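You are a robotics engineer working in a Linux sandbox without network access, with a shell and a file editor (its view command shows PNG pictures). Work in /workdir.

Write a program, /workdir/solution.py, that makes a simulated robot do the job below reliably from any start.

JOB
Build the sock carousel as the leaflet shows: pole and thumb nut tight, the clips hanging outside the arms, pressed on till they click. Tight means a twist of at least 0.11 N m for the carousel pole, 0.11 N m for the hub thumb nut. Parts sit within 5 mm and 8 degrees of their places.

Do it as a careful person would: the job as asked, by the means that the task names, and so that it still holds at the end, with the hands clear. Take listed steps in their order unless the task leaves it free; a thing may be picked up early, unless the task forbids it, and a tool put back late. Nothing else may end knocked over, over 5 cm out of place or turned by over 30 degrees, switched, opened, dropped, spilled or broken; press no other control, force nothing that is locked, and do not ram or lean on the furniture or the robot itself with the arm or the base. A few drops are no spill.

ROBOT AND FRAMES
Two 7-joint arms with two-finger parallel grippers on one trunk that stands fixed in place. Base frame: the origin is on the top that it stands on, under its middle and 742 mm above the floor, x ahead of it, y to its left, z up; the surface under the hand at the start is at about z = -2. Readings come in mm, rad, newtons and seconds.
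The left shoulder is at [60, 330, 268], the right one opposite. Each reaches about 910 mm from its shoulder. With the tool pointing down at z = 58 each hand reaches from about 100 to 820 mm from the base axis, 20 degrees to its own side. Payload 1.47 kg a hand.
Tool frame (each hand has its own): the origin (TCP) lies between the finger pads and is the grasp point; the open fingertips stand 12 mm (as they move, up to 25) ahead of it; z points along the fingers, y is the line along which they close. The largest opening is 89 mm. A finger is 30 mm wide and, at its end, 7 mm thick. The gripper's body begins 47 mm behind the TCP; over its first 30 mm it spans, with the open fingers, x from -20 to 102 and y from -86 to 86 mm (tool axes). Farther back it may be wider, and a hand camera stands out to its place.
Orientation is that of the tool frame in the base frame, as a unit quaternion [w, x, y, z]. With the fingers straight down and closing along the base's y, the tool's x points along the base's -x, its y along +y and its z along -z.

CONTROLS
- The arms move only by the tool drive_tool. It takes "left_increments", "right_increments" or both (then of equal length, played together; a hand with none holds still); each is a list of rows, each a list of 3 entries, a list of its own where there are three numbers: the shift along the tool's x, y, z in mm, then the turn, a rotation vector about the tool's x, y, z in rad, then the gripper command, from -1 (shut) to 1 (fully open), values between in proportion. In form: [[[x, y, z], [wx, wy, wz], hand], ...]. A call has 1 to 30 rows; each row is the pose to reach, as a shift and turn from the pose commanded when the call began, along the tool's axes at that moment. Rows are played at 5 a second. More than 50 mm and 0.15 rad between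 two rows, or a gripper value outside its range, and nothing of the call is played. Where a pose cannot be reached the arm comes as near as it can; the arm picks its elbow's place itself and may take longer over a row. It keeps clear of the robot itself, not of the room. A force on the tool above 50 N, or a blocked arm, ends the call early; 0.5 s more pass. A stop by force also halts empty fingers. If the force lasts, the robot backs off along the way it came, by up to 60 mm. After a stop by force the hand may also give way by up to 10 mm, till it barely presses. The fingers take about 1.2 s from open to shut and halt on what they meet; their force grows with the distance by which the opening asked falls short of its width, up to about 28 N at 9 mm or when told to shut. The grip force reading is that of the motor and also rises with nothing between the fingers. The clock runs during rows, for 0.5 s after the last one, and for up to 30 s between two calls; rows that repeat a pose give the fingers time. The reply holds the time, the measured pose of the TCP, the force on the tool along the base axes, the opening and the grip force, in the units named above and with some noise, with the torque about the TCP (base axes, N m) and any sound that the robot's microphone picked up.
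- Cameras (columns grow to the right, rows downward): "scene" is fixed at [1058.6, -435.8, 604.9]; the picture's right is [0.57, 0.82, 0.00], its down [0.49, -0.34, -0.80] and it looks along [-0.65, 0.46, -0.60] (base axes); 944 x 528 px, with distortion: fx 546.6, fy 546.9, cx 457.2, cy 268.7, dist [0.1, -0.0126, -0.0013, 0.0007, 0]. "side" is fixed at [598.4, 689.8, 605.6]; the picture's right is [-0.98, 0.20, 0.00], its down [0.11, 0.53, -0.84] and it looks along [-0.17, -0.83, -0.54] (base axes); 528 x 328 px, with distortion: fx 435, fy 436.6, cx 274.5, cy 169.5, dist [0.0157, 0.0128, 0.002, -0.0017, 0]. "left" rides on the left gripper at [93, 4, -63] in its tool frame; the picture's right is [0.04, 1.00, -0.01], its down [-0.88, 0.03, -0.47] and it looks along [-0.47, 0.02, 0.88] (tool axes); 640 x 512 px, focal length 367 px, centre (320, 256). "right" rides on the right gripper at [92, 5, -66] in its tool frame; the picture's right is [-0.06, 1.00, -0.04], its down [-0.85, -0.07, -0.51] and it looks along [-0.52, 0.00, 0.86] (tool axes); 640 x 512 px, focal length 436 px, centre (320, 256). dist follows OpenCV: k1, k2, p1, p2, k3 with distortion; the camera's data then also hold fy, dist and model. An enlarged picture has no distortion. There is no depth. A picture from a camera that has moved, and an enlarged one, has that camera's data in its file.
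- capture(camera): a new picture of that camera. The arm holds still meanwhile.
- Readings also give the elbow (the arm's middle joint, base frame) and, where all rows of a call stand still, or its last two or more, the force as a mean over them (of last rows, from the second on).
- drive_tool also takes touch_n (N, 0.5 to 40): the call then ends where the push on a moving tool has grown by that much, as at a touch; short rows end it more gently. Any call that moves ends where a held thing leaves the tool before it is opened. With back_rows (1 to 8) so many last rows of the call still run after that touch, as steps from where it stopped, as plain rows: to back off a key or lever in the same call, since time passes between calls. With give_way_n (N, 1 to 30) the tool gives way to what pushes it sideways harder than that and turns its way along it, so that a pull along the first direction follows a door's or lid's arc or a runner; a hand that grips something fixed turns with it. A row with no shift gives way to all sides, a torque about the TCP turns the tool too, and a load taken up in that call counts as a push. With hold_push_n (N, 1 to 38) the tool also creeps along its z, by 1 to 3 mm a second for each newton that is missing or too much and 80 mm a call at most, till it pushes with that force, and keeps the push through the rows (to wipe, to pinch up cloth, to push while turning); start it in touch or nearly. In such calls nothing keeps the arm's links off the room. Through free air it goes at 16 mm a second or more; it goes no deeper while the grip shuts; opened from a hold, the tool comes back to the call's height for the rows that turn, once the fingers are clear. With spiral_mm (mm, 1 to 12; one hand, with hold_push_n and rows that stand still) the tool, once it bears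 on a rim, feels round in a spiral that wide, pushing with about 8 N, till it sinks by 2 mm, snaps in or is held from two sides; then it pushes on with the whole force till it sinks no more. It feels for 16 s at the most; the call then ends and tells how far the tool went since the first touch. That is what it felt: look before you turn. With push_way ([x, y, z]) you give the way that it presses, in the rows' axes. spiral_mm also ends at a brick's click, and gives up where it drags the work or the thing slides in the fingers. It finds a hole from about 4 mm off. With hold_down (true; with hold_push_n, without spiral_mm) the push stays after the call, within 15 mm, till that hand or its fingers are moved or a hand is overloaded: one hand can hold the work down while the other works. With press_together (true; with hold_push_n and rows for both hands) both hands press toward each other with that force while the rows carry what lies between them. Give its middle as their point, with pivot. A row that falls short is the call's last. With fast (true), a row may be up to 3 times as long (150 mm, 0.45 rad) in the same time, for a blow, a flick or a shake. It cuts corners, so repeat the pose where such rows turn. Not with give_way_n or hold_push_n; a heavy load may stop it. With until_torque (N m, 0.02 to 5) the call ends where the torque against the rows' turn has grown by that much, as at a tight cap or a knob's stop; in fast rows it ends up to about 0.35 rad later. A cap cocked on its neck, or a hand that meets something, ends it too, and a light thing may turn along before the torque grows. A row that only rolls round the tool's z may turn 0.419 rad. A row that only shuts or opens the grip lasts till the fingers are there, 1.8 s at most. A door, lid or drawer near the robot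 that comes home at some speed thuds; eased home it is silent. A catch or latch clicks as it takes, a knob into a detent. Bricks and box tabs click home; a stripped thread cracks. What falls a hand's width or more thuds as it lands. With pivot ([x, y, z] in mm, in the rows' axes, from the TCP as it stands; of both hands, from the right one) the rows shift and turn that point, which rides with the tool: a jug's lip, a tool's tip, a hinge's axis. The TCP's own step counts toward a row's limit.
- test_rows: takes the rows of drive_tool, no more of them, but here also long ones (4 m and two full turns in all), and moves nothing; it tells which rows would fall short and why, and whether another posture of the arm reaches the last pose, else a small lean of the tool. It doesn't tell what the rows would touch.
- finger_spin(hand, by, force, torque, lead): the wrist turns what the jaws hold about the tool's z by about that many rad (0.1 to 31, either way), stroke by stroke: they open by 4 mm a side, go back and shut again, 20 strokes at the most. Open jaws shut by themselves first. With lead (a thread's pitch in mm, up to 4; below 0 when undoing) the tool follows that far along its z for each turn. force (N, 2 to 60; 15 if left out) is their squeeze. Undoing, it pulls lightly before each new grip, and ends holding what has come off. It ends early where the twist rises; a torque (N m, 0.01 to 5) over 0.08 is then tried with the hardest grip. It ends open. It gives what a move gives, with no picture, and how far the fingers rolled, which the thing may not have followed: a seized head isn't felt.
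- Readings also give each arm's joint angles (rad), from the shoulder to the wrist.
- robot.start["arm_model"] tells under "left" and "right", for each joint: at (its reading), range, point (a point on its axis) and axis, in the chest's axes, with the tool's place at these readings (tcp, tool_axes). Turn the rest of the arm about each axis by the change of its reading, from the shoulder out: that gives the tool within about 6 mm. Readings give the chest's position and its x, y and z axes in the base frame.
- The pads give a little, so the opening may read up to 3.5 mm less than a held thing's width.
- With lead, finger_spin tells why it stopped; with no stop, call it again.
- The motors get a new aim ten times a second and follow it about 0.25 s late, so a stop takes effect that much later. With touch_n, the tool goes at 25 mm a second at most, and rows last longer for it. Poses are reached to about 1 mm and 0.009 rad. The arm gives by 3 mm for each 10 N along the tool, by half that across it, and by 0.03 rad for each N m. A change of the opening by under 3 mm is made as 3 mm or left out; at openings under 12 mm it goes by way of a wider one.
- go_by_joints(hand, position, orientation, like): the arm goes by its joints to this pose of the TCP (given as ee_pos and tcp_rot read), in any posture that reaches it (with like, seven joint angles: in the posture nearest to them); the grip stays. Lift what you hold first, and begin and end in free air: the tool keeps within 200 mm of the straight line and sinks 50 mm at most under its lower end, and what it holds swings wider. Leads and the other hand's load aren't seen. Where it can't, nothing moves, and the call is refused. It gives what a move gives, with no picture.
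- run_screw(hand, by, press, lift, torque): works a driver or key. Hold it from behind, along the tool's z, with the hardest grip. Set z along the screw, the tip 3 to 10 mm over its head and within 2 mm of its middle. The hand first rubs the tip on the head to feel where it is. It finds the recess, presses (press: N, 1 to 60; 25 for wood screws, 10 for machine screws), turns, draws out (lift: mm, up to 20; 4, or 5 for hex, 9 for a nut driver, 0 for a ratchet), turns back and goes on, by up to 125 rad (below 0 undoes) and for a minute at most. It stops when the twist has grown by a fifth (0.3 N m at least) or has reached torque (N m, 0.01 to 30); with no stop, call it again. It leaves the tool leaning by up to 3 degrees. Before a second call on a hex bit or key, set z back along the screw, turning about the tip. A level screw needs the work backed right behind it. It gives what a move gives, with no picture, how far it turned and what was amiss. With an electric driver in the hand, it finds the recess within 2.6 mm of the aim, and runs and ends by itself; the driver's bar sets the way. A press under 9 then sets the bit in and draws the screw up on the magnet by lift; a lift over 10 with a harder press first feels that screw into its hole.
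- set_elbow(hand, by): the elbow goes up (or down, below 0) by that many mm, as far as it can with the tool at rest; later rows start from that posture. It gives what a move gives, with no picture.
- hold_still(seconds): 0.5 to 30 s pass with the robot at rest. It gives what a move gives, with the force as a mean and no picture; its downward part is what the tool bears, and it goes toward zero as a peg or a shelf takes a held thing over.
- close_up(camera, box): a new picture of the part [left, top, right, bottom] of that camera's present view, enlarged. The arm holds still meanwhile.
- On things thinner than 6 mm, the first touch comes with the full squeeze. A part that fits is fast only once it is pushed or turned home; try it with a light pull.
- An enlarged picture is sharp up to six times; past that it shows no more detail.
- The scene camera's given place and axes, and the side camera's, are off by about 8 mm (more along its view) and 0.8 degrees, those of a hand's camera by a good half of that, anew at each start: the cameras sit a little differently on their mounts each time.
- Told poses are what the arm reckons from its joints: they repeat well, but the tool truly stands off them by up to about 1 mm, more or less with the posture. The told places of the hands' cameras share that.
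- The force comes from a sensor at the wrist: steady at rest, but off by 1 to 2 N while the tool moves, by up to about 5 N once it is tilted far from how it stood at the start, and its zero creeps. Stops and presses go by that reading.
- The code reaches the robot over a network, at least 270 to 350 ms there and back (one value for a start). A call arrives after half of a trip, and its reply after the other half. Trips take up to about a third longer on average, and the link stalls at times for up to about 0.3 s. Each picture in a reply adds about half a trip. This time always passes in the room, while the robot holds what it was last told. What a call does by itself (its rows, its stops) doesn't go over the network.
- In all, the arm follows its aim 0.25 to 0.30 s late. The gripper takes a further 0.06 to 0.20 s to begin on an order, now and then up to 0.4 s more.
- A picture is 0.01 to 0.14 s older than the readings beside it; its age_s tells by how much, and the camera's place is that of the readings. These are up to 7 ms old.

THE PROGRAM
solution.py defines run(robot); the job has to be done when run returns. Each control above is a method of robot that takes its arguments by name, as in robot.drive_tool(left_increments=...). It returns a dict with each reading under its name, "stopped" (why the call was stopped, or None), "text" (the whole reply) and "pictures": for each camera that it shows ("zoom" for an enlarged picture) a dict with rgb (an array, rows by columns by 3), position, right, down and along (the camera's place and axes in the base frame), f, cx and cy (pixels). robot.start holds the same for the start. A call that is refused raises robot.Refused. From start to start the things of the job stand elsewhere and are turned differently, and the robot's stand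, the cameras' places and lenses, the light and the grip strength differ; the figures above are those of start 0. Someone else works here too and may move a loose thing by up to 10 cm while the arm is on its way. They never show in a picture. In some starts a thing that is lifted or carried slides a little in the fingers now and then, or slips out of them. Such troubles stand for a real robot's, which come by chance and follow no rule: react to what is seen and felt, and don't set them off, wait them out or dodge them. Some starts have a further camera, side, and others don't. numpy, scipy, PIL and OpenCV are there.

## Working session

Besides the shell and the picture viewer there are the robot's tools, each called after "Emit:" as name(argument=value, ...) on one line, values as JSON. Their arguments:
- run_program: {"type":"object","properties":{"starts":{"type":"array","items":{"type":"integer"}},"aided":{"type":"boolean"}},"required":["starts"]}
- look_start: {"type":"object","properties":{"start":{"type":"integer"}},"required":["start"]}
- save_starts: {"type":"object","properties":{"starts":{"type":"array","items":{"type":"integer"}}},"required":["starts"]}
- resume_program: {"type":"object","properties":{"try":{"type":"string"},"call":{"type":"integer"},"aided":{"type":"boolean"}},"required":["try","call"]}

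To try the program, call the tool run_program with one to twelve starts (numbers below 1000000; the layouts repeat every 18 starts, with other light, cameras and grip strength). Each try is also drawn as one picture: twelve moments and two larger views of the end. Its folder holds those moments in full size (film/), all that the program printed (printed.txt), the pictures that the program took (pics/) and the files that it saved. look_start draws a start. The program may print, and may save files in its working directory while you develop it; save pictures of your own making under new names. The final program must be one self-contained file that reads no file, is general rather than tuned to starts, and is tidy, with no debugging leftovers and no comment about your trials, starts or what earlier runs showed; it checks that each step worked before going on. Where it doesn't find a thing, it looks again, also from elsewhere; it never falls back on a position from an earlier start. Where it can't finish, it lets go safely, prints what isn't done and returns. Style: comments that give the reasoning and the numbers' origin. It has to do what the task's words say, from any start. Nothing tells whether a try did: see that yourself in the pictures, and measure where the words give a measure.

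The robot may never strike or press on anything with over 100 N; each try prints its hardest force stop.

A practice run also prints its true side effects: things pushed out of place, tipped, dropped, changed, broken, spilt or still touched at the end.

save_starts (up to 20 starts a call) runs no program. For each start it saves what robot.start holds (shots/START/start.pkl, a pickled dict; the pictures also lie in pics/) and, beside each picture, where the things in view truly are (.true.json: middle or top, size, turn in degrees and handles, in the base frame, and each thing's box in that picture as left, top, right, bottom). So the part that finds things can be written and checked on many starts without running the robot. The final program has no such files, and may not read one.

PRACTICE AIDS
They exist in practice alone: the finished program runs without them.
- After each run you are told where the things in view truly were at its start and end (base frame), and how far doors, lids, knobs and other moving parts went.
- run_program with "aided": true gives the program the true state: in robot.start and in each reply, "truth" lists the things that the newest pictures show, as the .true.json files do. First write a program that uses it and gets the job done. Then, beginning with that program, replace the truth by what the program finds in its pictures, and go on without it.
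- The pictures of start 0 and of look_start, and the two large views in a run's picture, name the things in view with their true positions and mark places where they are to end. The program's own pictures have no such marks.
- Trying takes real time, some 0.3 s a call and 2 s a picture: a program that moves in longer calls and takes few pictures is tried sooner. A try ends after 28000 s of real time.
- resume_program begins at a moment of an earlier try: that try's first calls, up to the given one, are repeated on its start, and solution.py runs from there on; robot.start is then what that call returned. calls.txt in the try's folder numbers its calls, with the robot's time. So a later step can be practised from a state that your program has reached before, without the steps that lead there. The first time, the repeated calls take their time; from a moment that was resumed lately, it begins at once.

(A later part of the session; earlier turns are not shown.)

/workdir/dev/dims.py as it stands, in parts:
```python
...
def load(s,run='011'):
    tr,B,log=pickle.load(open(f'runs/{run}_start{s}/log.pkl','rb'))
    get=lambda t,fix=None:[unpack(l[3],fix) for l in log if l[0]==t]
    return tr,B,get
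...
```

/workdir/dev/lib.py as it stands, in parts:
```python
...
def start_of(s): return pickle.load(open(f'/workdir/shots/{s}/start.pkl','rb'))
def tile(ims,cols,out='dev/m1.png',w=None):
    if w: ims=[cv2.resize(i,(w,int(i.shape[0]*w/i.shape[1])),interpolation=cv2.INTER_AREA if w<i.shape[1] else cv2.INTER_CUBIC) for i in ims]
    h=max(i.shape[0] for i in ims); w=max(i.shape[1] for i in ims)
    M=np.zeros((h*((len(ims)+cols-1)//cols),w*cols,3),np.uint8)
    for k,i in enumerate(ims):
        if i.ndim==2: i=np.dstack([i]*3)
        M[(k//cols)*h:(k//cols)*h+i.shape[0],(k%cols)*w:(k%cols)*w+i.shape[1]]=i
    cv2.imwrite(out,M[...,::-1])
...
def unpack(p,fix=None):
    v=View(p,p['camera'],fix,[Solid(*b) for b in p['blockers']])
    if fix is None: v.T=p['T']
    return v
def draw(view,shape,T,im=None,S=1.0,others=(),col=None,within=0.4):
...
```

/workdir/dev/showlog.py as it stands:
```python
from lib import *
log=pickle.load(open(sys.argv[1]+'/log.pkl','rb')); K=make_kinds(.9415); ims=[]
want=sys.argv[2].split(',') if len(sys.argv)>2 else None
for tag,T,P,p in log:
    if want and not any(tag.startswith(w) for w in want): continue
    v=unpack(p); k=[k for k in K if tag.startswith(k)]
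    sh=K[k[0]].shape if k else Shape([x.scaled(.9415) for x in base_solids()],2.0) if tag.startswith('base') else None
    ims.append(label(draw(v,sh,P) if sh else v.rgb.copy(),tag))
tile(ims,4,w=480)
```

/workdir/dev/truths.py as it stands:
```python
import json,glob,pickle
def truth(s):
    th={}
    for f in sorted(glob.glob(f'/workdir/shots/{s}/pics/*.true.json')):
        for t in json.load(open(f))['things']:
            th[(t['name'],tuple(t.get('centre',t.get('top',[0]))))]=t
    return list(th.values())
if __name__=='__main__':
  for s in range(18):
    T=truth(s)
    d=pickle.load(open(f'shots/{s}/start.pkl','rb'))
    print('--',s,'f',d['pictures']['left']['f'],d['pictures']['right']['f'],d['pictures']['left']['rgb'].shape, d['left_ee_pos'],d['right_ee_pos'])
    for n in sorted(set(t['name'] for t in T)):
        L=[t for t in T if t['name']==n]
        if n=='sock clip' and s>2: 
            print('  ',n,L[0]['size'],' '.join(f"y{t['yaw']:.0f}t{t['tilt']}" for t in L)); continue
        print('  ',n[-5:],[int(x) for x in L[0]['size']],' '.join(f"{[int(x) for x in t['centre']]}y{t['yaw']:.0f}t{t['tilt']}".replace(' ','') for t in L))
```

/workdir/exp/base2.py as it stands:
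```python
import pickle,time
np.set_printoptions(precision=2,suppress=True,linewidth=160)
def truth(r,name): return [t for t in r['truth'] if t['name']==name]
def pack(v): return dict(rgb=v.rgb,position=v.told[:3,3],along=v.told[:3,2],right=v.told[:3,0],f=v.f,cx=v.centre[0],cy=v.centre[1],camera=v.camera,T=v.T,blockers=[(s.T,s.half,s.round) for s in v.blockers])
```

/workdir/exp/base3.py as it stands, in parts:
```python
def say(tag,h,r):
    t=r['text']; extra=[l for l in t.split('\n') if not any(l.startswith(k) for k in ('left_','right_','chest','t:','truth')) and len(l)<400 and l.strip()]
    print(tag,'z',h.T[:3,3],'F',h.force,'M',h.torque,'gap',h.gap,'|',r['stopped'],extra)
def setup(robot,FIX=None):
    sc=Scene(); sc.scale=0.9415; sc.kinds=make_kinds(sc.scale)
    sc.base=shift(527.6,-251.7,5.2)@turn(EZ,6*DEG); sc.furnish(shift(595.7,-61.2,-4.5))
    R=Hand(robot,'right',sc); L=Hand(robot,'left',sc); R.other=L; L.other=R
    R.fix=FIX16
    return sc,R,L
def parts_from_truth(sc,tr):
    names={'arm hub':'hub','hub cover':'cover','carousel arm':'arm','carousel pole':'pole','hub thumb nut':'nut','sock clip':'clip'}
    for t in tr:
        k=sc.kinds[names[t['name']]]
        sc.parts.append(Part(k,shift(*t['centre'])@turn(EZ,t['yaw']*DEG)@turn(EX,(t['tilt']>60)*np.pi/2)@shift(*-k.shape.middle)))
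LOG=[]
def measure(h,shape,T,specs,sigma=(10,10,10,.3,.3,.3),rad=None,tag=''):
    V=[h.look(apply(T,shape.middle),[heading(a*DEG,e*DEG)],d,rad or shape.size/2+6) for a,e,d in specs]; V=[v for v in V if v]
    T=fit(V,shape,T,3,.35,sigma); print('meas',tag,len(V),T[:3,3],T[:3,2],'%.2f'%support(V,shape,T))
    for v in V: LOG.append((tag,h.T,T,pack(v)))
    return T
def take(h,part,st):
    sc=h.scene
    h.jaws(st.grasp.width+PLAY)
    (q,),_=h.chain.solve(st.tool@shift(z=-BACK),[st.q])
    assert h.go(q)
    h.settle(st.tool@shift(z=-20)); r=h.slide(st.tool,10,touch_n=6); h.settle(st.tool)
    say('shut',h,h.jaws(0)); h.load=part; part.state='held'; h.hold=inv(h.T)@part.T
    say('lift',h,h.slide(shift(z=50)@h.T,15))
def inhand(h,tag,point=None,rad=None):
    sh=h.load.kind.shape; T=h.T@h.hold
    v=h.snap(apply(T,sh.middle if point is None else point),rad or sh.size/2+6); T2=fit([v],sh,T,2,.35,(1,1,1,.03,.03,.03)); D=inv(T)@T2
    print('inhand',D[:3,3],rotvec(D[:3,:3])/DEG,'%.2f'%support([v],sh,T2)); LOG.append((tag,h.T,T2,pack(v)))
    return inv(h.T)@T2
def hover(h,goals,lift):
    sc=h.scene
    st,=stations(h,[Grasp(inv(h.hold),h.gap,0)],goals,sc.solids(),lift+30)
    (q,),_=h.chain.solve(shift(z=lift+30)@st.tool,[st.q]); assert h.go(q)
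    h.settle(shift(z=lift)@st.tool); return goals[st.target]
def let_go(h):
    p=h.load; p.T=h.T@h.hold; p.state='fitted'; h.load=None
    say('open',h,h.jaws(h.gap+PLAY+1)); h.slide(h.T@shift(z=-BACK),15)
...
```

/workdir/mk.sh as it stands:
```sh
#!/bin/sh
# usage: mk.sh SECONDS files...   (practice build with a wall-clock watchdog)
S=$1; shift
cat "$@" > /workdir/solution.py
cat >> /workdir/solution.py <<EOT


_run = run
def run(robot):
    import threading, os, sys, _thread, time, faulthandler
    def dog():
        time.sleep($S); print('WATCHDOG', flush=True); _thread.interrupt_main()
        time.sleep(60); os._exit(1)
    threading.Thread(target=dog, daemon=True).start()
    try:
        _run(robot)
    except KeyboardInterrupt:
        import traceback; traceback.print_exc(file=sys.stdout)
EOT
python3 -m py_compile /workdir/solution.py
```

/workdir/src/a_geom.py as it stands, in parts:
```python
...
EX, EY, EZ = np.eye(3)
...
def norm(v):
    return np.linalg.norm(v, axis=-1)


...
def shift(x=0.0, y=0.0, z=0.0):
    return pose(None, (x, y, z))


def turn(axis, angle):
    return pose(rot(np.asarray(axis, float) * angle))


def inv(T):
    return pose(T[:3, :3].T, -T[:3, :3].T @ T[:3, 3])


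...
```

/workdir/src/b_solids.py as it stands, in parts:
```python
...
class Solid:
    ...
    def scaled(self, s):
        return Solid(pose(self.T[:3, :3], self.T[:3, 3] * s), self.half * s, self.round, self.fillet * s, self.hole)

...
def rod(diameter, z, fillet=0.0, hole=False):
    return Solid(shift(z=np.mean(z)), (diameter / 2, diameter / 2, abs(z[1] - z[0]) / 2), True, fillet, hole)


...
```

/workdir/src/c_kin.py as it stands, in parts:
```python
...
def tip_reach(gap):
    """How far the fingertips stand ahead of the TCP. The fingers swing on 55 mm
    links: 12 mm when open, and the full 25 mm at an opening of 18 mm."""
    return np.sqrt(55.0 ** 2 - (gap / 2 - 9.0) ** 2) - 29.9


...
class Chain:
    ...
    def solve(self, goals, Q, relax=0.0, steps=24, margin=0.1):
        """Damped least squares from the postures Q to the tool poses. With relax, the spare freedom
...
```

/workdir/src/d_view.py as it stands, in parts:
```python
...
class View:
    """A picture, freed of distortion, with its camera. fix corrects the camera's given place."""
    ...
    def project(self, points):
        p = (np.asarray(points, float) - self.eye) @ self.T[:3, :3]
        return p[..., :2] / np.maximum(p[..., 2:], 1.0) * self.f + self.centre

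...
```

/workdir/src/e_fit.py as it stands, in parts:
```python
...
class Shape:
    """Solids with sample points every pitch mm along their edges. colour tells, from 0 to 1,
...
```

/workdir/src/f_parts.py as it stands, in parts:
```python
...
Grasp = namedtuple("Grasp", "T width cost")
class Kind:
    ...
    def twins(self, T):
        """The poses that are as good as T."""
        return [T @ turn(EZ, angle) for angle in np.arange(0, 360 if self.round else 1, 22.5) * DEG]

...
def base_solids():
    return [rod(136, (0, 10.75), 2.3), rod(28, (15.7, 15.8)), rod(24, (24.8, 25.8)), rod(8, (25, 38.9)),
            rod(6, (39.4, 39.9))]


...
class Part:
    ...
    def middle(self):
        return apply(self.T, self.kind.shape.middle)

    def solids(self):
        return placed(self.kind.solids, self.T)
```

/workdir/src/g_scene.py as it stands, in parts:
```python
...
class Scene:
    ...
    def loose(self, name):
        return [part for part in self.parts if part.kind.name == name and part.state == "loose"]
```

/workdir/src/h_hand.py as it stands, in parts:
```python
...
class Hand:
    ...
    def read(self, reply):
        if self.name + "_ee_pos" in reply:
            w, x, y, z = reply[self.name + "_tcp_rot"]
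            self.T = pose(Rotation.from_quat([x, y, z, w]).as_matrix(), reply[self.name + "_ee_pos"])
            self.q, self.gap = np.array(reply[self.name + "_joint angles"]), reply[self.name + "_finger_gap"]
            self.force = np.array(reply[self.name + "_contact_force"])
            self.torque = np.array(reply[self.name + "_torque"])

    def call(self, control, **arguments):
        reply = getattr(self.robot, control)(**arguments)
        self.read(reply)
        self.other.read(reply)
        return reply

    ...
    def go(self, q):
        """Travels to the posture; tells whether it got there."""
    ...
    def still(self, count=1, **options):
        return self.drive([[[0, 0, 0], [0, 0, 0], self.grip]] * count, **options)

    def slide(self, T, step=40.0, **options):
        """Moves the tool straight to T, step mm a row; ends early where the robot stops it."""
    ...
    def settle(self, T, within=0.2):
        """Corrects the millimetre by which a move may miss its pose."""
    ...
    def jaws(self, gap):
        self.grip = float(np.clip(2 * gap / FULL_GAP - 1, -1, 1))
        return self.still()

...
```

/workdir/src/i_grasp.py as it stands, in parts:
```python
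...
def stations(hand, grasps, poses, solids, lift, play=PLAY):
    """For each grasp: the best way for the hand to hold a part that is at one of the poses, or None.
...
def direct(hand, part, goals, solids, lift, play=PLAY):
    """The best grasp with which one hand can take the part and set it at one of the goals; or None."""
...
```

View /workdir/dev/m1.png

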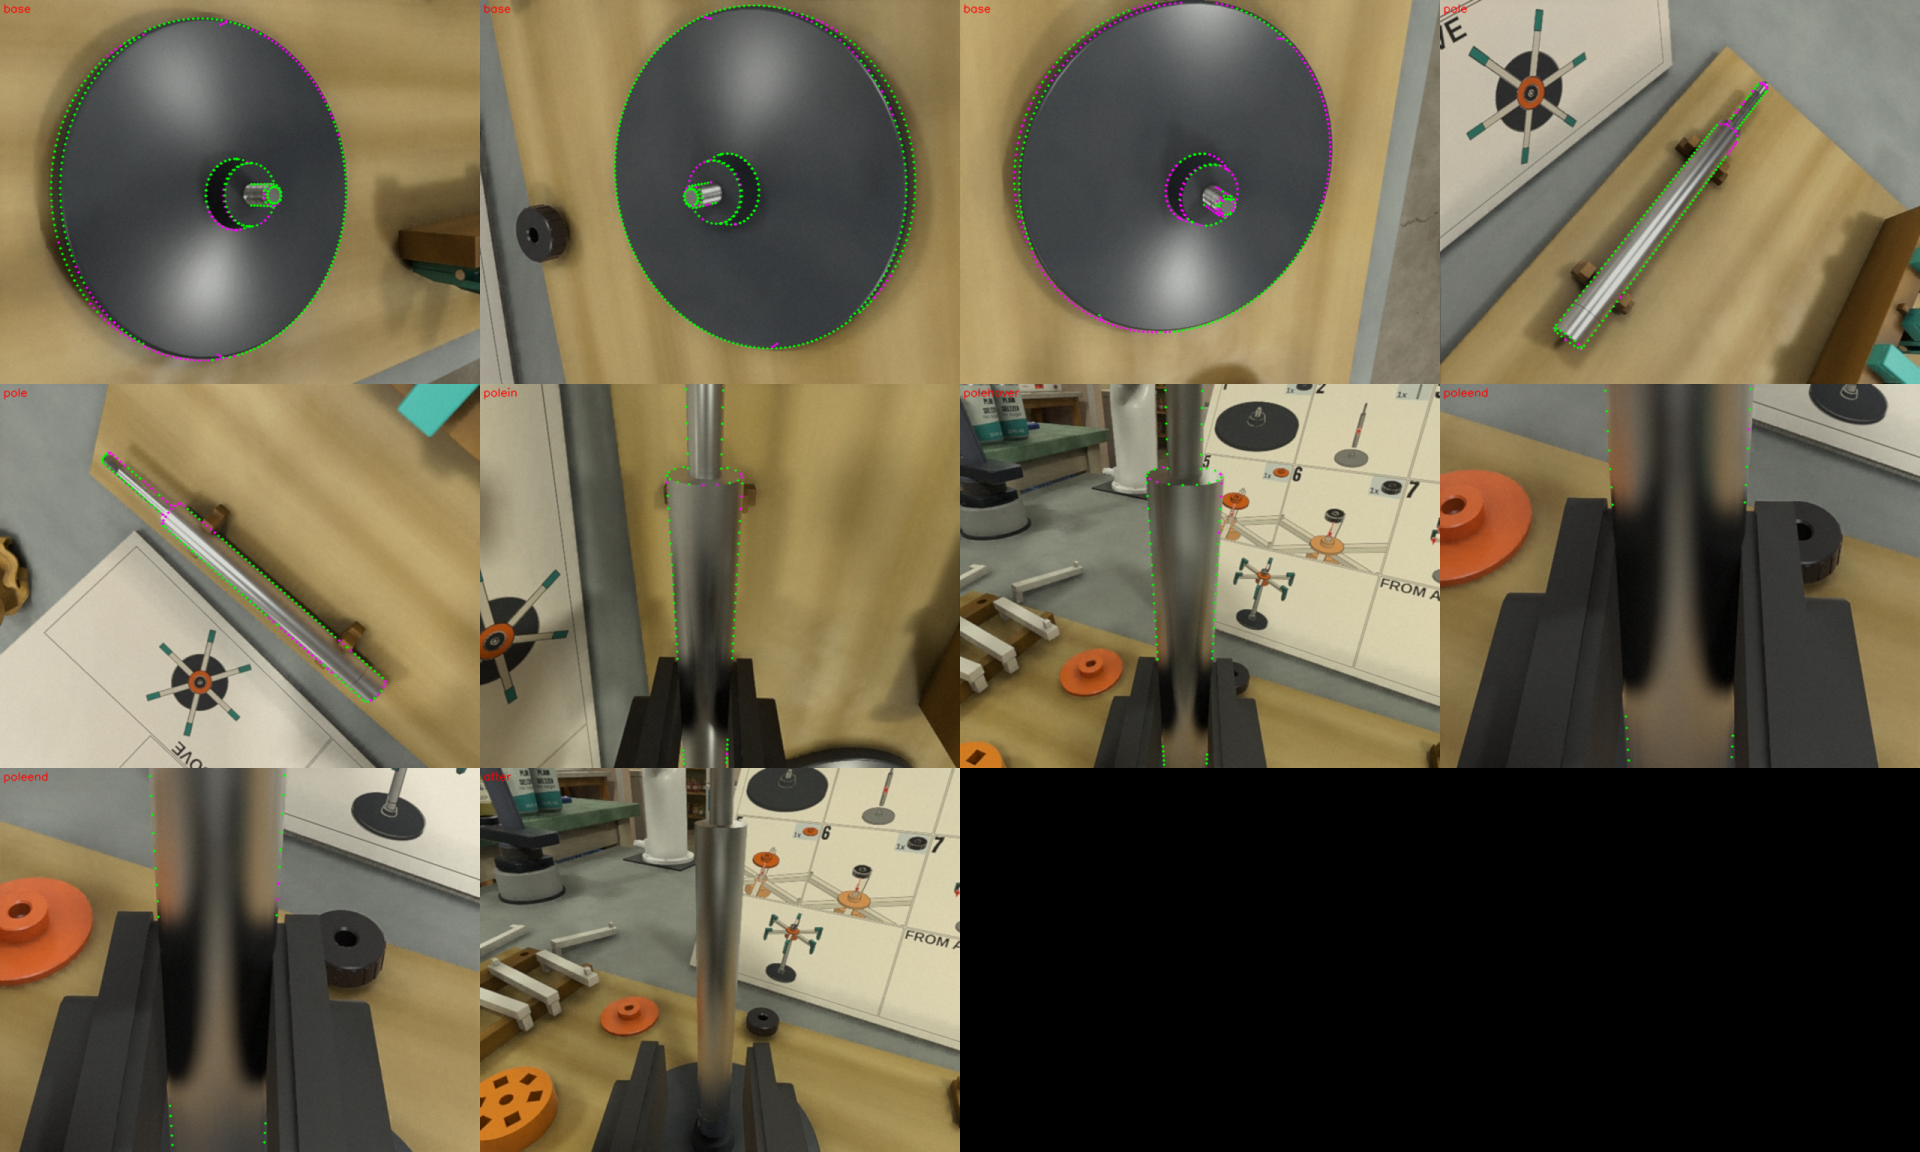

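View /workdir/runs/012_start16/film.png

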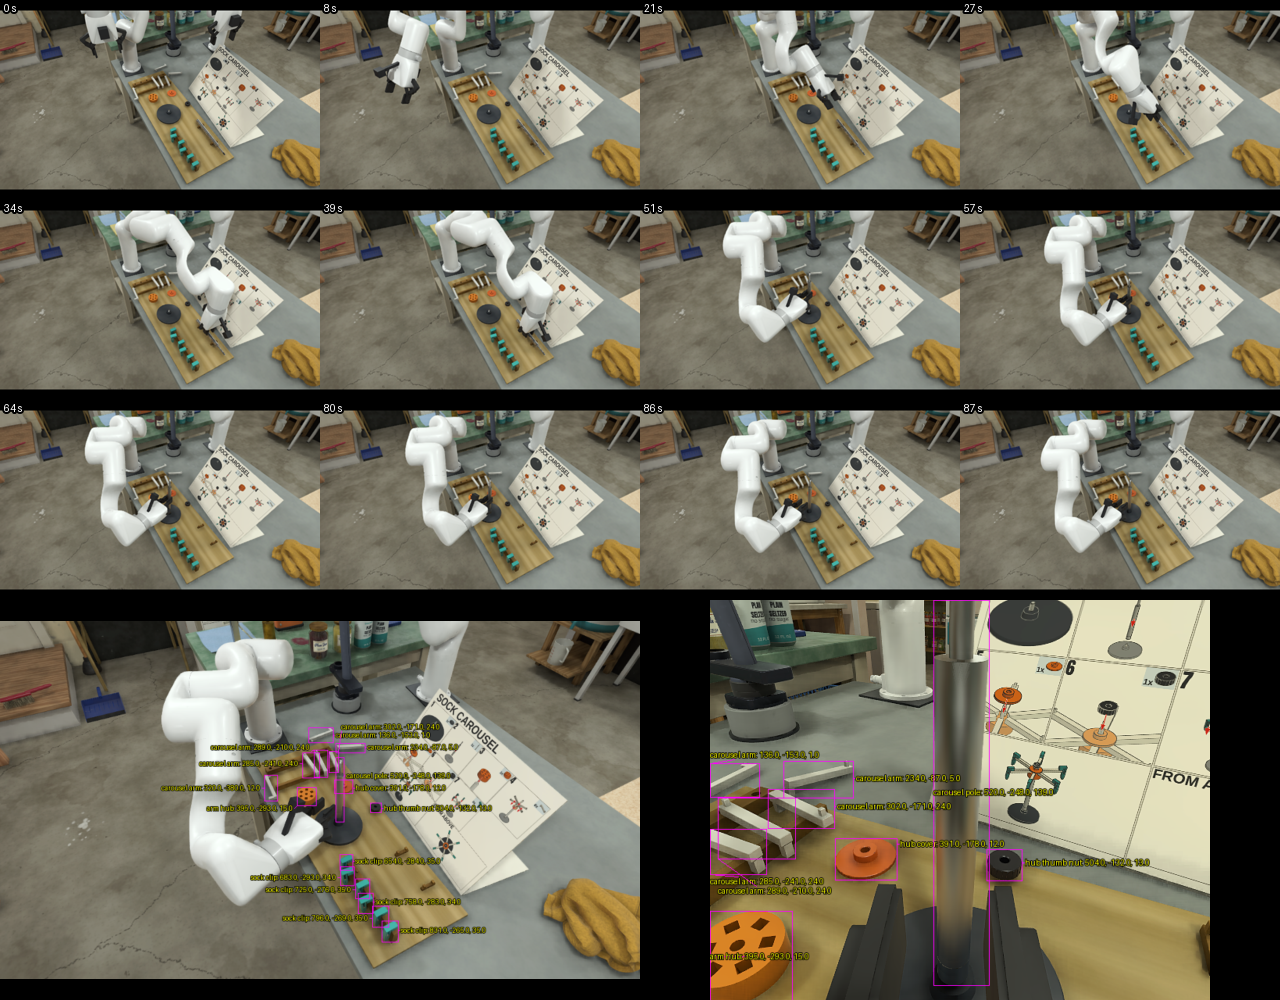

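```bash
cd /workdir && ls runs/012_start16/pics | tail -5; tail -12 runs/012_start16/calls.txt | cut -c1-200; python3 - <<'E'
import sys; sys.path.insert(0,'dev')
from lib import *
import glob
f=sorted(glob.glob('runs/012_start16/pics/*scene*.png'))
a=start_of(16)['pictures']['scene']['rgb']; b=cv2.imread(f[-1])[...,::-1]
v=View(start_of(16)['pictures']['scene'],'scene'); c=v.project([528,-252,60]).astype(int)
cr=lambda i:cv2.resize(i[c[1]-90:c[1]+70,c[0]-80:c[0]+80],None,fx=4,fy=4,interpolation=cv2.INTER_CUBIC)
log=pickle.load(open('runs/012_start16/log.pkl','rb'))
v=unpack(log[-1][3]); im=draw(v,Shape([x.scaled(.9415) for x in base_solids()],2.0),log[0][2],S=3)
tile([cr(a),cr(b),im[-640:,640:1280]],3)
E
```

```text
053_zoom.png
058_right.json
058_right.png
059_scene.json
059_scene.png
36 62.2 s drive_tool
37 63.6 s drive_tool
38 64.0 s close_up
39 65.3 s drive_tool
40 67.2 s drive_tool
41 79.6 s drive_tool
42 79.9 s close_up
43 82.4 s drive_tool
44 83.8 s drive_tool
45 85.6 s hold_still
46 85.9 s capture
47 86.4 s capture
```

View /workdir/dev/m1.png

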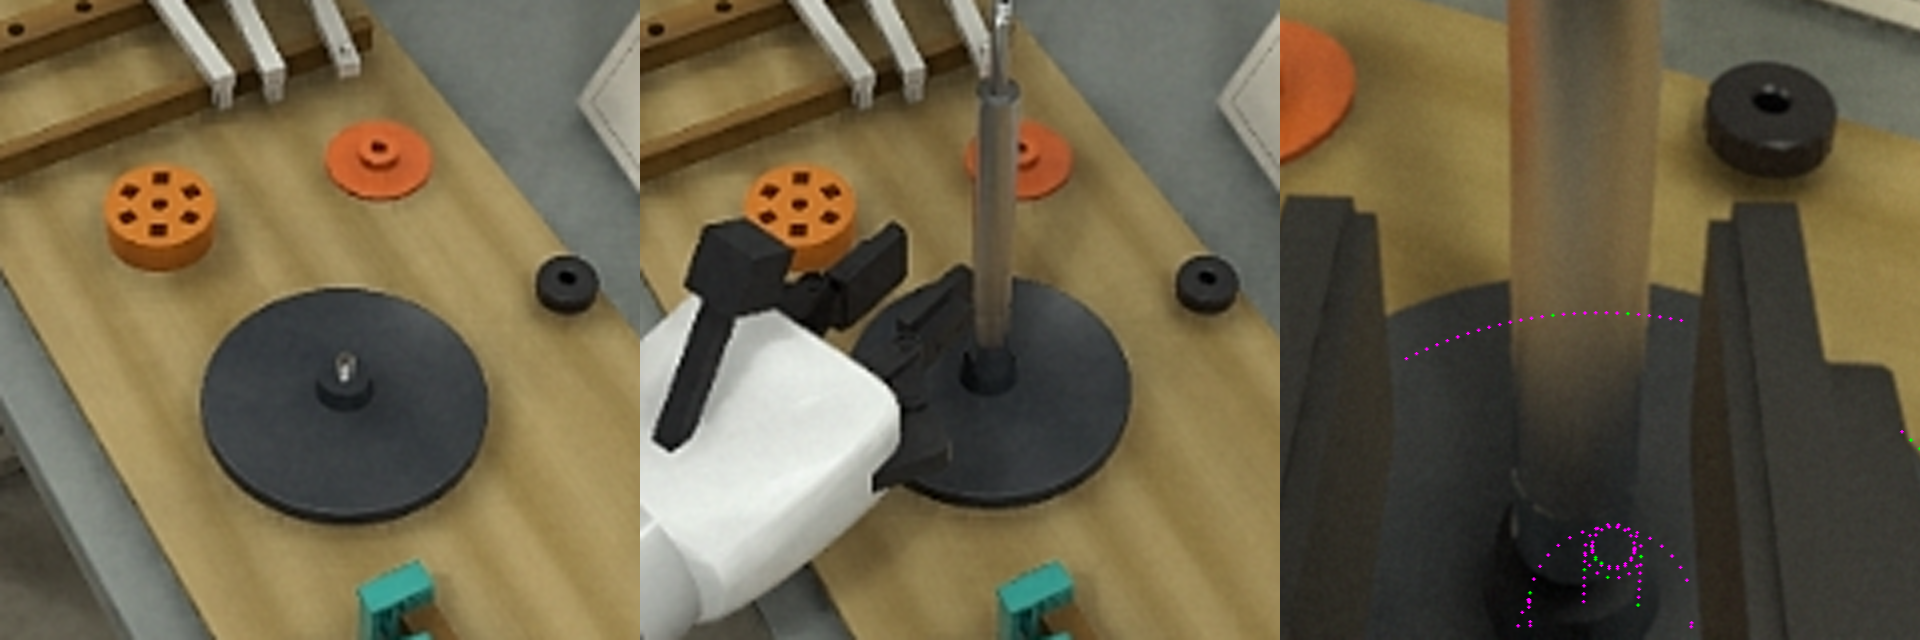

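```bash
cd /workdir
python3 - <<'E'
import pickle,numpy as np
d=pickle.load(open('/workdir/shots/16/start.pkl','rb'))
def cl(x):
    if isinstance(x,dict): return {k:cl(v) for k,v in x.items() if k not in('rgb','text','truth')}
    if isinstance(x,(np.ndarray,np.generic)): return x.tolist()
    if isinstance(x,(list,tuple)): return [cl(v) for v in x]
    return x
open('/workdir/exp/base3.py','a').write('START16=%r\n'%cl(d)+'''
def resume(robot):
    for p in START16['pictures'].values(): p['rgb']=np.zeros((512,640,3),np.uint8)
    robot.start=START16; sc,R,L=setup(robot); R.call('hold_still',seconds=.5)
    parts_from_truth(sc,robot.capture(camera='scene')['truth']); return sc,R,L
def tell(robot,name):
    print('   TRUE',[(t['centre'],t['yaw'],t['tilt']) for t in truth(robot.capture(camera='scene'),name) if t['centre'][2]>100])
def mate(h,goals,entry,tag,push=6):
    g=hover(h,goals,entry+8); h.hold=inhand(h,tag+'hover'); h.settle(shift(z=entry+4)@g@inv(h.hold))
    def H(): return (h.T@h.hold)[:3,3]-g[:3,3]
    h.still(2); f=h.force
    for k in range(3):
        r=h.slide(shift(z=-3-H()[2])@h.T,1.5,touch_n=push); print(tag,'touch',H(),h.force-f,bool(r['stopped']),sounds(r))
        if H()[2]<1 or h.force[2]-f[2]>4: break
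    return g,H,f
def sounds(r): return [l for l in r['text'].split('\\n') if 'sound' in l or 'click' in l]
''')
s=open('/workdir/exp/base3.py').read().replace("'t:','truth'","'t:','truth','right joints','left joints','stopped'")
open('/workdir/exp/base3.py','w').write(s)
E
cat > exp/e6.py <<'E'
def run(robot):
  try:
    sc,R,L=resume(robot); s=sc.scale
    bs=Shape([x.scaled(s) for x in base_solids()[:3]],2.0)
    pole=sc.loose('pole')[0]; pole.state='fitted'; tell(robot,'carousel pole')
    sc.base=measure(R,bs,shift(519.5,-247.5,6),[(180,50,330),(280,50,330)],(3,3,.1,1e-4,1e-4,1e-4),70,'base')
    pole.T=measure(R,pole.kind.shape,pole.T,[(190,35,300),(280,35,300)],(10,10,10,.3,.3,1e-4),tag='pole')
    top=pole.T@shift(z=168*s-11+tip_reach(17))@turn(EX,np.pi)
    st,=stations(R,[Grasp(inv(pole.T)@top,17,0)],pole.kind.twins(pole.T),sc.solids([pole]),80)
    R.jaws(28); (q,),_=R.chain.solve(st.tool@shift(z=-90),[st.q]); assert R.go(q)
    R.settle(st.tool@shift(z=-20)); R.settle(st.tool)
    for k in range(4):
        r=R.call('finger_spin',hand='right',by=12,force=20,torque=.14,lead=1.25); say('spin',R,r); tell(robot,'carousel pole')
        if r['stopped']: break
    print({k:v for k,v in r.items() if k not in ('text','truth','pictures') and not k.startswith(('left','chest'))})
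    R.slide(R.T@shift(z=-90))
  finally:
    pickle.dump(LOG,open('log.pkl','wb'))
E
./mk.sh 600 src/*_*.py exp/base2.py exp/base3.py exp/e6.py
```

```text
(no output)
```

Emit:
resume_program(try="012_start16", call=45, aided=true)

```text
start 16: the program ran to its end; ended at 217 s after 28 calls; force stops 0; side effects: none; picture: runs/013_start16/film.png
truly, at the start (base frame, mm): arm hub middle [395.0, -293.0, 15.0], turned -82.0 degrees; hub cover middle [391.0, -178.0, 12.0], turned 99.0 degrees; carousel arm middle [320.0, -380.0, 12.0], turned -178.0 degrees; carousel arm middle [136.0, -153.0, 1.0], turned -80.0 degrees; carousel arm middle [234.0, -87.0, 5.0], turned 84.0 degrees; carousel arm middle [285.0, -241.0, 24.0], turned -174.0 degrees; carousel arm middle [289.0, -210.0, 24.0], turned 178.0 degrees; carousel arm middle [302.0, -171.0, 24.0], turned -7.0 degrees; carousel pole middle [728.0, -128.0, 22.0], turned 96.0 degrees; hub thumb nut middle [504.0, -132.0, 13.0], turned -76.0 degrees; sock clip middle [654.0, -284.0, 35.0], turned -84.0 degrees; sock clip middle [683.0, -293.0, 34.0], turned -94.0 degrees; sock clip middle [725.0, -276.0, 35.0], turned -84.0 degrees; sock clip middle [758.0, -283.0, 34.0], turned -88.0 degrees; sock clip middle [796.0, -269.0, 35.0], turned -84.0 degrees; sock clip middle [831.0, -265.0, 35.0], turned -84.0 degrees
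truly, at the end (base frame, mm): arm hub middle [395.0, -293.0, 15.0], turned -82.0 degrees; hub cover middle [391.0, -178.0, 12.0], turned 99.0 degrees; carousel arm middle [320.0, -380.0, 12.0], turned -178.0 degrees; carousel arm middle [136.0, -153.0, 1.0], turned -80.0 degrees; carousel arm middle [234.0, -87.0, 5.0], turned 84.0 degrees; carousel arm middle [285.0, -241.0, 24.0], turned -174.0 degrees; carousel arm middle [289.0, -210.0, 24.0], turned 178.0 degrees; carousel arm middle [302.0, -171.0, 24.0], turned -7.0 degrees; carousel pole middle [520.0, -248.0, 135.0], turned 5.0 degrees; hub thumb nut middle [504.0, -132.0, 13.0], turned -76.0 degrees; sock clip middle [654.0, -284.0, 35.0], turned -84.0 degrees; sock clip middle [683.0, -293.0, 34.0], turned -94.0 degrees; sock clip middle [725.0, -277.0, 35.0], turned -84.0 degrees; sock clip middle [758.0, -283.0, 34.0], turned -88.0 degrees; sock clip middle [796.0, -269.0, 35.0], turned -84.0 degrees; sock clip middle [831.0, -265.0, 35.0], turned -84.0 degrees
   TRUE [([520.0, -248.0, 139.0], 125.0, 0)]
meas base 2 [ 520.44 -247.58    5.92] [ 0. -0.  1.] 0.62
meas pole 2 [ 520.5  -247.08   33.81] [ 0. -0.  1.] 0.75
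spin z [ 520.2 -248.4  204.2] F [-0.1 -0.4  0.3] M [ 0.06 -0.02  0.  ] gap 25.9 | None ['fingers rolled: 12.008', 'strokes: 5']
   TRUE [([520.0, -248.0, 137.0], 157.0, 0)]
spin z [ 520.8 -248.1  202.6] F [ 0.2 -0.4  0.3] M [0.08 0.04 0.01] gap 25.9 | the twist at the wrist rose to the torque asked for ['fingers rolled: 8.796', 'strokes: 6']
   TRUE [([520.0, -248.0, 135.0], 5.0, 0)]
{'stopped': 'the twist at the wrist rose to the torque asked for', 't': 215.3, 'right_ee_pos': [520.8, -248.1, 202.6], 'right_tcp_rot': [0.003, 0.959, 0.284, -0.004], 'right_contact_force': [0.2, -0.4, 0.3], 'right_mean force': [0.16, -0.49, 0.33], 'right_torque': [0.08, 0.04, 0.01], 'right_finger_gap': 25.9, 'right_grasp_force': 0.1, 'right_joint angles': [0.063, 0.028, 0.117, 2.084, -0.012, 1.038, -0.391], 'right_elbow': [119.9, -320.0, 559.0], 'fingers rolled': 8.796, 'strokes': 6}
```

```bash
cd /workdir && tail -30 runs/013_start16/calls.txt | tr '\n' ';'; cat > exp/e7.py <<'E'
def run(robot):
  try:
    sc,R,L=resume(robot); s=sc.scale
    pole=sc.loose('pole')[0]; pole.state='fitted'; pole.T=shift(520.5,-247.5,30.3)
    sp=Shape([rod(18*s,(130*s,168*s),.5),rod(7.8*s,(167*s,223*s),.7)],2.)
    pole.T=measure(R,sp,pole.T,[(190,35,200),(280,35,200)],(3,3,3,1e-4,1e-4,1e-4),tag='pole')
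    hub=sc.loose('hub')[0]
    hub.T=measure(R,hub.kind.shape,hub.T,[(180,55,200),(270,55,200)],tag='hub')
    seat=pole.T@shift(z=168*s); goals=hub.kind.twins(seat)
    st=direct(R,hub,goals,sc.solids([hub]),90); print(st.grasp.T[:3,3],st.tool[:3,2])
    take(R,hub,st); inhand(R,'hubin')
    g,H,f=mate(R,goals,55*s,'hub'); let_go(R); tell(robot,'arm hub')
    for arm in [a for a in sc.loose('arm') if a.middle[2]>20]:
        hub.T=measure(R,hub.kind.shape,hub.T,[(180,55,200),(270,55,200)],tag='hub')
        arm.T=measure(R,arm.kind.shape,arm.T,[(20,60,200),(290,55,200)],tag='arm')
        goals=[hub.T@turn(EZ,k*np.pi/3)@shift(18*s,0,20*s) for k in range(6)]
        goals=[g for g in goals if all(norm(g[:3,3]-p.T[:3,3])>8 for p in sc.parts)]
        st=direct(R,arm,goals,sc.solids([arm]),60); print(st.grasp.T[:3,3],st.tool[:3,2])
        take(R,arm,st); inhand(R,'armin')
        g,H,f=mate(R,goals,16*s,'arm')
        if H()[2]>2:
            r=R.still(10,hold_push_n=15); print('push',H(),R.force-f,r['stopped'],sounds(r))
        let_go(R); tell(robot,'arm hub'); tell(robot,'carousel arm')
  finally:
    pickle.dump(LOG,open('log.pkl','wb'))
E
./mk.sh 900 src/*_*.py exp/base2.py exp/base3.py exp/e7.py
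```

```text
44 83.8 s drive_tool;45 85.6 s hold_still;46 89.2 s hold_still;47 89.5 s capture;48 90.1 s capture;49 92.5 s go_by_joints;50 94.6 s go_by_joints;51 97.5 s go_by_joints;52 97.8 s close_up;53 102.4 s go_by_joints;54 102.8 s close_up;55 106.5 s go_by_joints;56 106.8 s close_up;57 110.5 s go_by_joints;58 110.8 s close_up;59 112.1 s drive_tool;60 116.3 s go_by_joints;61 118.5 s drive_tool;62 120.0 s drive_tool;63 121.4 s drive_tool;64 122.8 s drive_tool;65 124.5 s drive_tool;66 125.9 s drive_tool;67 127.3 s drive_tool;68 128.8 s drive_tool;69 169.7 s finger_spin;70 170.0 s capture;71 215.3 s finger_spin;72 215.6 s capture;73 217.2 s drive_tool;
```

Emit:
resume_program(try="013_start16", call=73, aided=true)

```text
start 16: the program crashed; ended at 263 s after 27 calls; force stops 0; side effects: none; picture: runs/014_start16/film.png
truly, at the start (base frame, mm): arm hub middle [395.0, -293.0, 15.0], turned -82.0 degrees; hub cover middle [391.0, -178.0, 12.0], turned 99.0 degrees; carousel arm middle [320.0, -380.0, 12.0], turned -178.0 degrees; carousel arm middle [136.0, -153.0, 1.0], turned -80.0 degrees; carousel arm middle [234.0, -87.0, 5.0], turned 84.0 degrees; carousel arm middle [285.0, -241.0, 24.0], turned -174.0 degrees; carousel arm middle [289.0, -210.0, 24.0], turned 178.0 degrees; carousel arm middle [302.0, -171.0, 24.0], turned -7.0 degrees; carousel pole middle [728.0, -128.0, 22.0], turned 96.0 degrees; hub thumb nut middle [504.0, -132.0, 13.0], turned -76.0 degrees; sock clip middle [654.0, -284.0, 35.0], turned -84.0 degrees; sock clip middle [683.0, -293.0, 34.0], turned -94.0 degrees; sock clip middle [725.0, -276.0, 35.0], turned -84.0 degrees; sock clip middle [758.0, -283.0, 34.0], turned -88.0 degrees; sock clip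 middle [796.0, -269.0, 35.0], turned -84.0 degrees; sock clip middle [831.0, -265.0, 35.0], turned -84.0 degrees
truly, at the end (base frame, mm): arm hub middle [366.0, -334.0, 15.0], turned -81.0 degrees; hub cover middle [391.0, -178.0, 12.0], turned 99.0 degrees; carousel arm middle [320.0, -380.0, 12.0], turned -178.0 degrees; carousel arm middle [136.0, -153.0, 1.0], turned -80.0 degrees; carousel arm middle [234.0, -87.0, 5.0], turned 84.0 degrees; carousel arm middle [285.0, -241.0, 24.0], turned -174.0 degrees; carousel arm middle [289.0, -210.0, 24.0], turned 178.0 degrees; carousel arm middle [302.0, -171.0, 24.0], turned -7.0 degrees; carousel pole middle [520.0, -248.0, 135.0], turned 5.0 degrees; hub thumb nut middle [504.0, -132.0, 13.0], turned -76.0 degrees; sock clip middle [654.0, -284.0, 35.0], turned -84.0 degrees; sock clip middle [683.0, -293.0, 34.0], turned -94.0 degrees; sock clip middle [725.0, -277.0, 35.0], turned -84.0 degrees; sock clip middle [758.0, -283.0, 34.0], turned -88.0 degrees; sock clip middle [796.0, -269.0, 35.0], turned -84.0 degrees; sock clip middle [831.0, -265.0, 35.0], turned -84.0 degrees
meas pole 2 [ 520.37 -247.95   30.65] [-0. -0.  1.] 0.69
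meas hub 2 [ 396.17 -293.63    6.16] [-0.  0.  1.] 0.94
[-0.   0.  25.7] [ 0. -0. -1.]
shut z [ 395.6 -293.9   31.7] F [-0.2 -0.3  0.1] M [ 0.04 -0.03  0.01] gap 0.0 | None []
lift z [ 395.3 -293.2   82. ] F [ 0.  -0.4 -0.3] M [0.04 0.01 0.02] gap 0.0 | None []
inhand [-0.01  0.09  0.08] [-0.1   0.03 -0.01] 0.06
Traceback (most recent call last):
  File "solution.py", line 1139, in run
    _run(robot)
    ~~~~^^^^^^^
  File "solution.py", line 1115, in run
    g,H,f=mate(R,goals,55*s,'hub'); let_go(R); tell(robot,'arm hub')
          ~~~~^^^^^^^^^^^^^^^^^^^^
  File "solution.py", line 1096, in mate
    g=hover(h,goals,entry+8); h.hold=inhand(h,tag+'hover'); h.settle(shift(z=entry+4)@g@inv(h.hold))
  File "solution.py", line 1081, in hover
    (q,),_=h.chain.solve(shift(z=lift+30)@st.tool,[st.q]); assert h.go(q)
                                          ^^^^^^^
AttributeError: 'NoneType' object has no attribute 'tool'
```

```bash
cd /workdir; tail -2 runs/014_start16/calls.txt; sed -i "s/^    pole.T=measure(R,sp.*/    pole.T=shift(520.37,-247.95,30.65); R.jaws(60)/" exp/e7.py; ./mk.sh 900 src/*_*.py exp/base2.py exp/base3.py exp/e7.py
```

```text
99 262.8 s drive_tool
100 263.1 s close_up
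```

Emit:
resume_program(try="014_start16", call=99, aided=true)

```text
start 16: the program ran to its end; ended at 558 s after 175 calls; force stops 0; side effects: none; picture: runs/015_start16/film.png
truly, at the start (base frame, mm): arm hub middle [395.0, -293.0, 15.0], turned -82.0 degrees; hub cover middle [391.0, -178.0, 12.0], turned 99.0 degrees; carousel arm middle [320.0, -380.0, 12.0], turned -178.0 degrees; carousel arm middle [136.0, -153.0, 1.0], turned -80.0 degrees; carousel arm middle [234.0, -87.0, 5.0], turned 84.0 degrees; carousel arm middle [285.0, -241.0, 24.0], turned -174.0 degrees; carousel arm middle [289.0, -210.0, 24.0], turned 178.0 degrees; carousel arm middle [302.0, -171.0, 24.0], turned -7.0 degrees; carousel pole middle [728.0, -128.0, 22.0], turned 96.0 degrees; hub thumb nut middle [504.0, -132.0, 13.0], turned -76.0 degrees; sock clip middle [654.0, -284.0, 35.0], turned -84.0 degrees; sock clip middle [683.0, -293.0, 34.0], turned -94.0 degrees; sock clip middle [725.0, -276.0, 35.0], turned -84.0 degrees; sock clip middle [758.0, -283.0, 34.0], turned -88.0 degrees; sock clip middle [796.0, -269.0, 35.0], turned -84.0 degrees; sock clip middle [831.0, -265.0, 35.0], turned -84.0 degrees
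truly, at the end (base frame, mm): arm hub middle [520.0, -248.0, 200.0], turned -159.0 degrees; hub cover middle [391.0, -178.0, 12.0], turned 99.0 degrees; carousel arm middle [320.0, -380.0, 12.0], turned -178.0 degrees; carousel arm middle [136.0, -153.0, 1.0], turned -80.0 degrees; carousel arm middle [234.0, -87.0, 5.0], turned 84.0 degrees; carousel arm middle [465.0, -269.0, 204.0], turned -158.0 degrees; carousel arm middle [472.0, -209.0, 212.0], turned 141.0 degrees; carousel arm middle [574.0, -226.0, 220.0], turned 21.0 degrees; carousel pole middle [520.0, -248.0, 135.0], turned 5.0 degrees; hub thumb nut middle [504.0, -132.0, 13.0], turned -76.0 degrees; sock clip middle [654.0, -284.0, 35.0], turned -84.0 degrees; sock clip middle [683.0, -293.0, 34.0], turned -94.0 degrees; sock clip middle [725.0, -277.0, 35.0], turned -84.0 degrees; sock clip middle [758.0, -283.0, 34.0], turned -88.0 degrees; sock clip middle [796.0, -269.0, 35.0], turned -84.0 degrees; sock clip middle [831.0, -265.0, 35.0], turned -84.0 degrees
  26.92] [-0.25  0.   -0.97]
shut z [ 303.2 -240.5   49.3] F [-0.2 -0.4  0. ] M [ 0.05 -0.02  0.  ] gap 11.2 | None []
lift z [ 303.3 -240.2   99.4] F [-0.5 -0.7 -0.4] M [ 0.09 -0.07  0.  ] gap 11.2 | None []
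inhand [-0.36  0.48  0.1 ] [ 0.09 -0.22 -0.17] 0.76
inhand [ 0.09 -0.12 -0.08] [-0.62 -0.41 -0.07] 0.62
arm touch [ 0.53  0.13 13.81] [0.9 0.5 0.7] True []
arm touch [ 0.81  0.1  13.82] [0.3 0.3 0.8] True []
arm touch [ 0.68  0.03 13.83] [0.2 0.  0.7] True []
push [-0.01 -0.86 12.22] [-2.8 -0.3 15.4] None []
open z [ 481.8 -265.5  247.3] F [-0.5 -0.7 -0.3] M [ 0.11 -0.05 -0.02] gap 21.2 | None []
   TRUE [([520.0, -248.0, 200.0], -157.0, 2)]
   TRUE [([466.0, -272.0, 204.0], -156.0, 26)]
meas hub 2 [ 521.22 -247.81  190.44] [-0.04 -0.02  1.  ] 0.73
meas arm 2 [ 332.12 -211.1    22.31] [-0.   -0.03  1.  ] 0.89
[40.57  0.   25.47] [-0.26  0.04 -0.97]
shut z [ 291.3 -209.5   48. ] F [-0.2 -0.2  0.1] M [ 0.03 -0.03 -0.01] gap 11.2 | None []
lift z [ 291.1 -209.8   97.7] F [ 0.3 -0.4 -0.4] M [ 0.07  0.06 -0.01] gap 11.2 | None []
inhand [-0.6  -0.35  0.93] [1.02 0.16 0.04] 0.76
inhand [-0.21 -0.3   0.59] [ 0.44  0.13 -0.01] 0.73
arm touch [ 0.26  0.2  13.14] [-0.2  0.   0.4] True []
arm touch [ 0.2   0.16 13.05] [ 0.2 -0.5  0.9] True []
arm touch [-0.08  0.02 11.53] [ 0.2 -0.7  0.7] True []
push [-0.96  1.66  1.63] [-1.1 -2.5 10.9] None []
open z [ 471.8 -212.   233.8] F [-0.1 -0.6  0.1] M [ 0.08 -0.01 -0.01] gap 21.2 | None []
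   TRUE [([520.0, -248.0, 200.0], -159.0, 3)]
   TRUE [([465.0, -270.0, 203.0], -158.0, 27), ([471.0, -210.0, 212.0], 141.0, 11)]
meas hub 2 [ 521.17 -248.25  190.26] [-0.05  0.01  1.  ] 0.58
meas arm 2 [ 259.78 -165.05   19.89] [-0.05 -0.02  1.  ] 0.92
[21.72  0.   26.92] [-0.21  0.05 -0.98]
shut z [ 280.  -169.3   47.8] F [-0.5 -0.7  0.2] M [ 0.1  -0.07 -0.02] gap 11.2 | None []
lift z [ 279.7 -169.3   97.9] F [-0.2 -0.2 -0.3] M [ 0.03 -0.02  0.  ] gap 11.2 | None []
inhand [ 0.72 -0.55  0.24] [-0.04 -0.78 -0.03] 0.88
inhand [ 0.14 -0.72  0.52] [ 0.22 -0.15 -0.06] 0.85
arm touch [-0.17 -0.11 12.39] [-0.5  0.2  1.1] True []
arm touch [-0.17 -0.11  9.89] [-0.3  0.2  0.4] True []
arm touch [-0.07 -0.01  9.89] [-0.6  0.2  0.8] True []
push [-0.36 -0.17  4.92] [ 0.2  1.  14.5] None []
open z [ 554.8 -234.4  241.7] F [-0.1 -0.4  0.2] M [ 0.07 -0.02  0.  ] gap 21.2 | None []
   TRUE [([520.0, -248.0, 200.0], -159.0, 2)]
   TRUE [([465.0, -269.0, 204.0], -158.0, 26), ([472.0, -209.0, 212.0], 141.0, 10), ([574.0, -226.0, 220.0], 21.0, 7)]
```

```bash
cd /workdir && head -16 runs/015_start16/printed.txt; python3 dev/showlog.py runs/015_start16 hub,armin,armhover
```

```text
meas hub 2 [ 365.94 -334.29    5.65] [-0. -0.  1.] 0.90
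[ 9.   0.  25.7] [ 0.  0. -1.]
shut z [ 373.3 -330.5   31.7] F [ 0.5 -0.4  0.3] M [0.07 0.06 0.01] gap 51.8 | None []
lift z [ 373.5 -330.6   82. ] F [ 0.  -0.5 -0.7] M [ 0.08 -0.01  0.01] gap 51.8 | None []
inhand [0.23 0.09 0.03] [ 0.04 -0.08 -0.03] 0.94
inhand [ 0.39 -0.23  0.24] [ 0.11 -0.22  0.08] 0.92
hub touch [-0.38  0.24  1.52] [-0.5 -0.2  1. ] True []
hub touch [-0.18  0.24  1.52] [-0.6  0.   0.9] True []
hub touch [0.02 0.34 1.52] [-0.5 -0.1  1. ] True []
open z [ 526.1 -253.8  216.1] F [ 0.1 -0.4 -0.1] M [0.05 0.02 0.  ] gap 61.2 | None []
   TRUE [([520.0, -248.0, 200.0], -157.0, 0)]
meas hub 2 [ 521.07 -247.72  190.2 ] [-0. -0.  1.] 0.87
meas arm 2 [ 328.26 -236.97   22.66] [-0.   -0.03  1.  ] 0.83
[25.    0.   26.92] [-0.25  0.   -0.97]
shut z [ 303.2 -240.5   49.3] F [-0.2 -0.4  0. ] M [ 0.05 -0.02  0.  ] gap 11.2 | None []
lift z [ 303.3 -240.2   99.4] F [-0.5 -0.7 -0.4] M [ 0.09 -0.07  0.  ] gap 11.2 | None []
```

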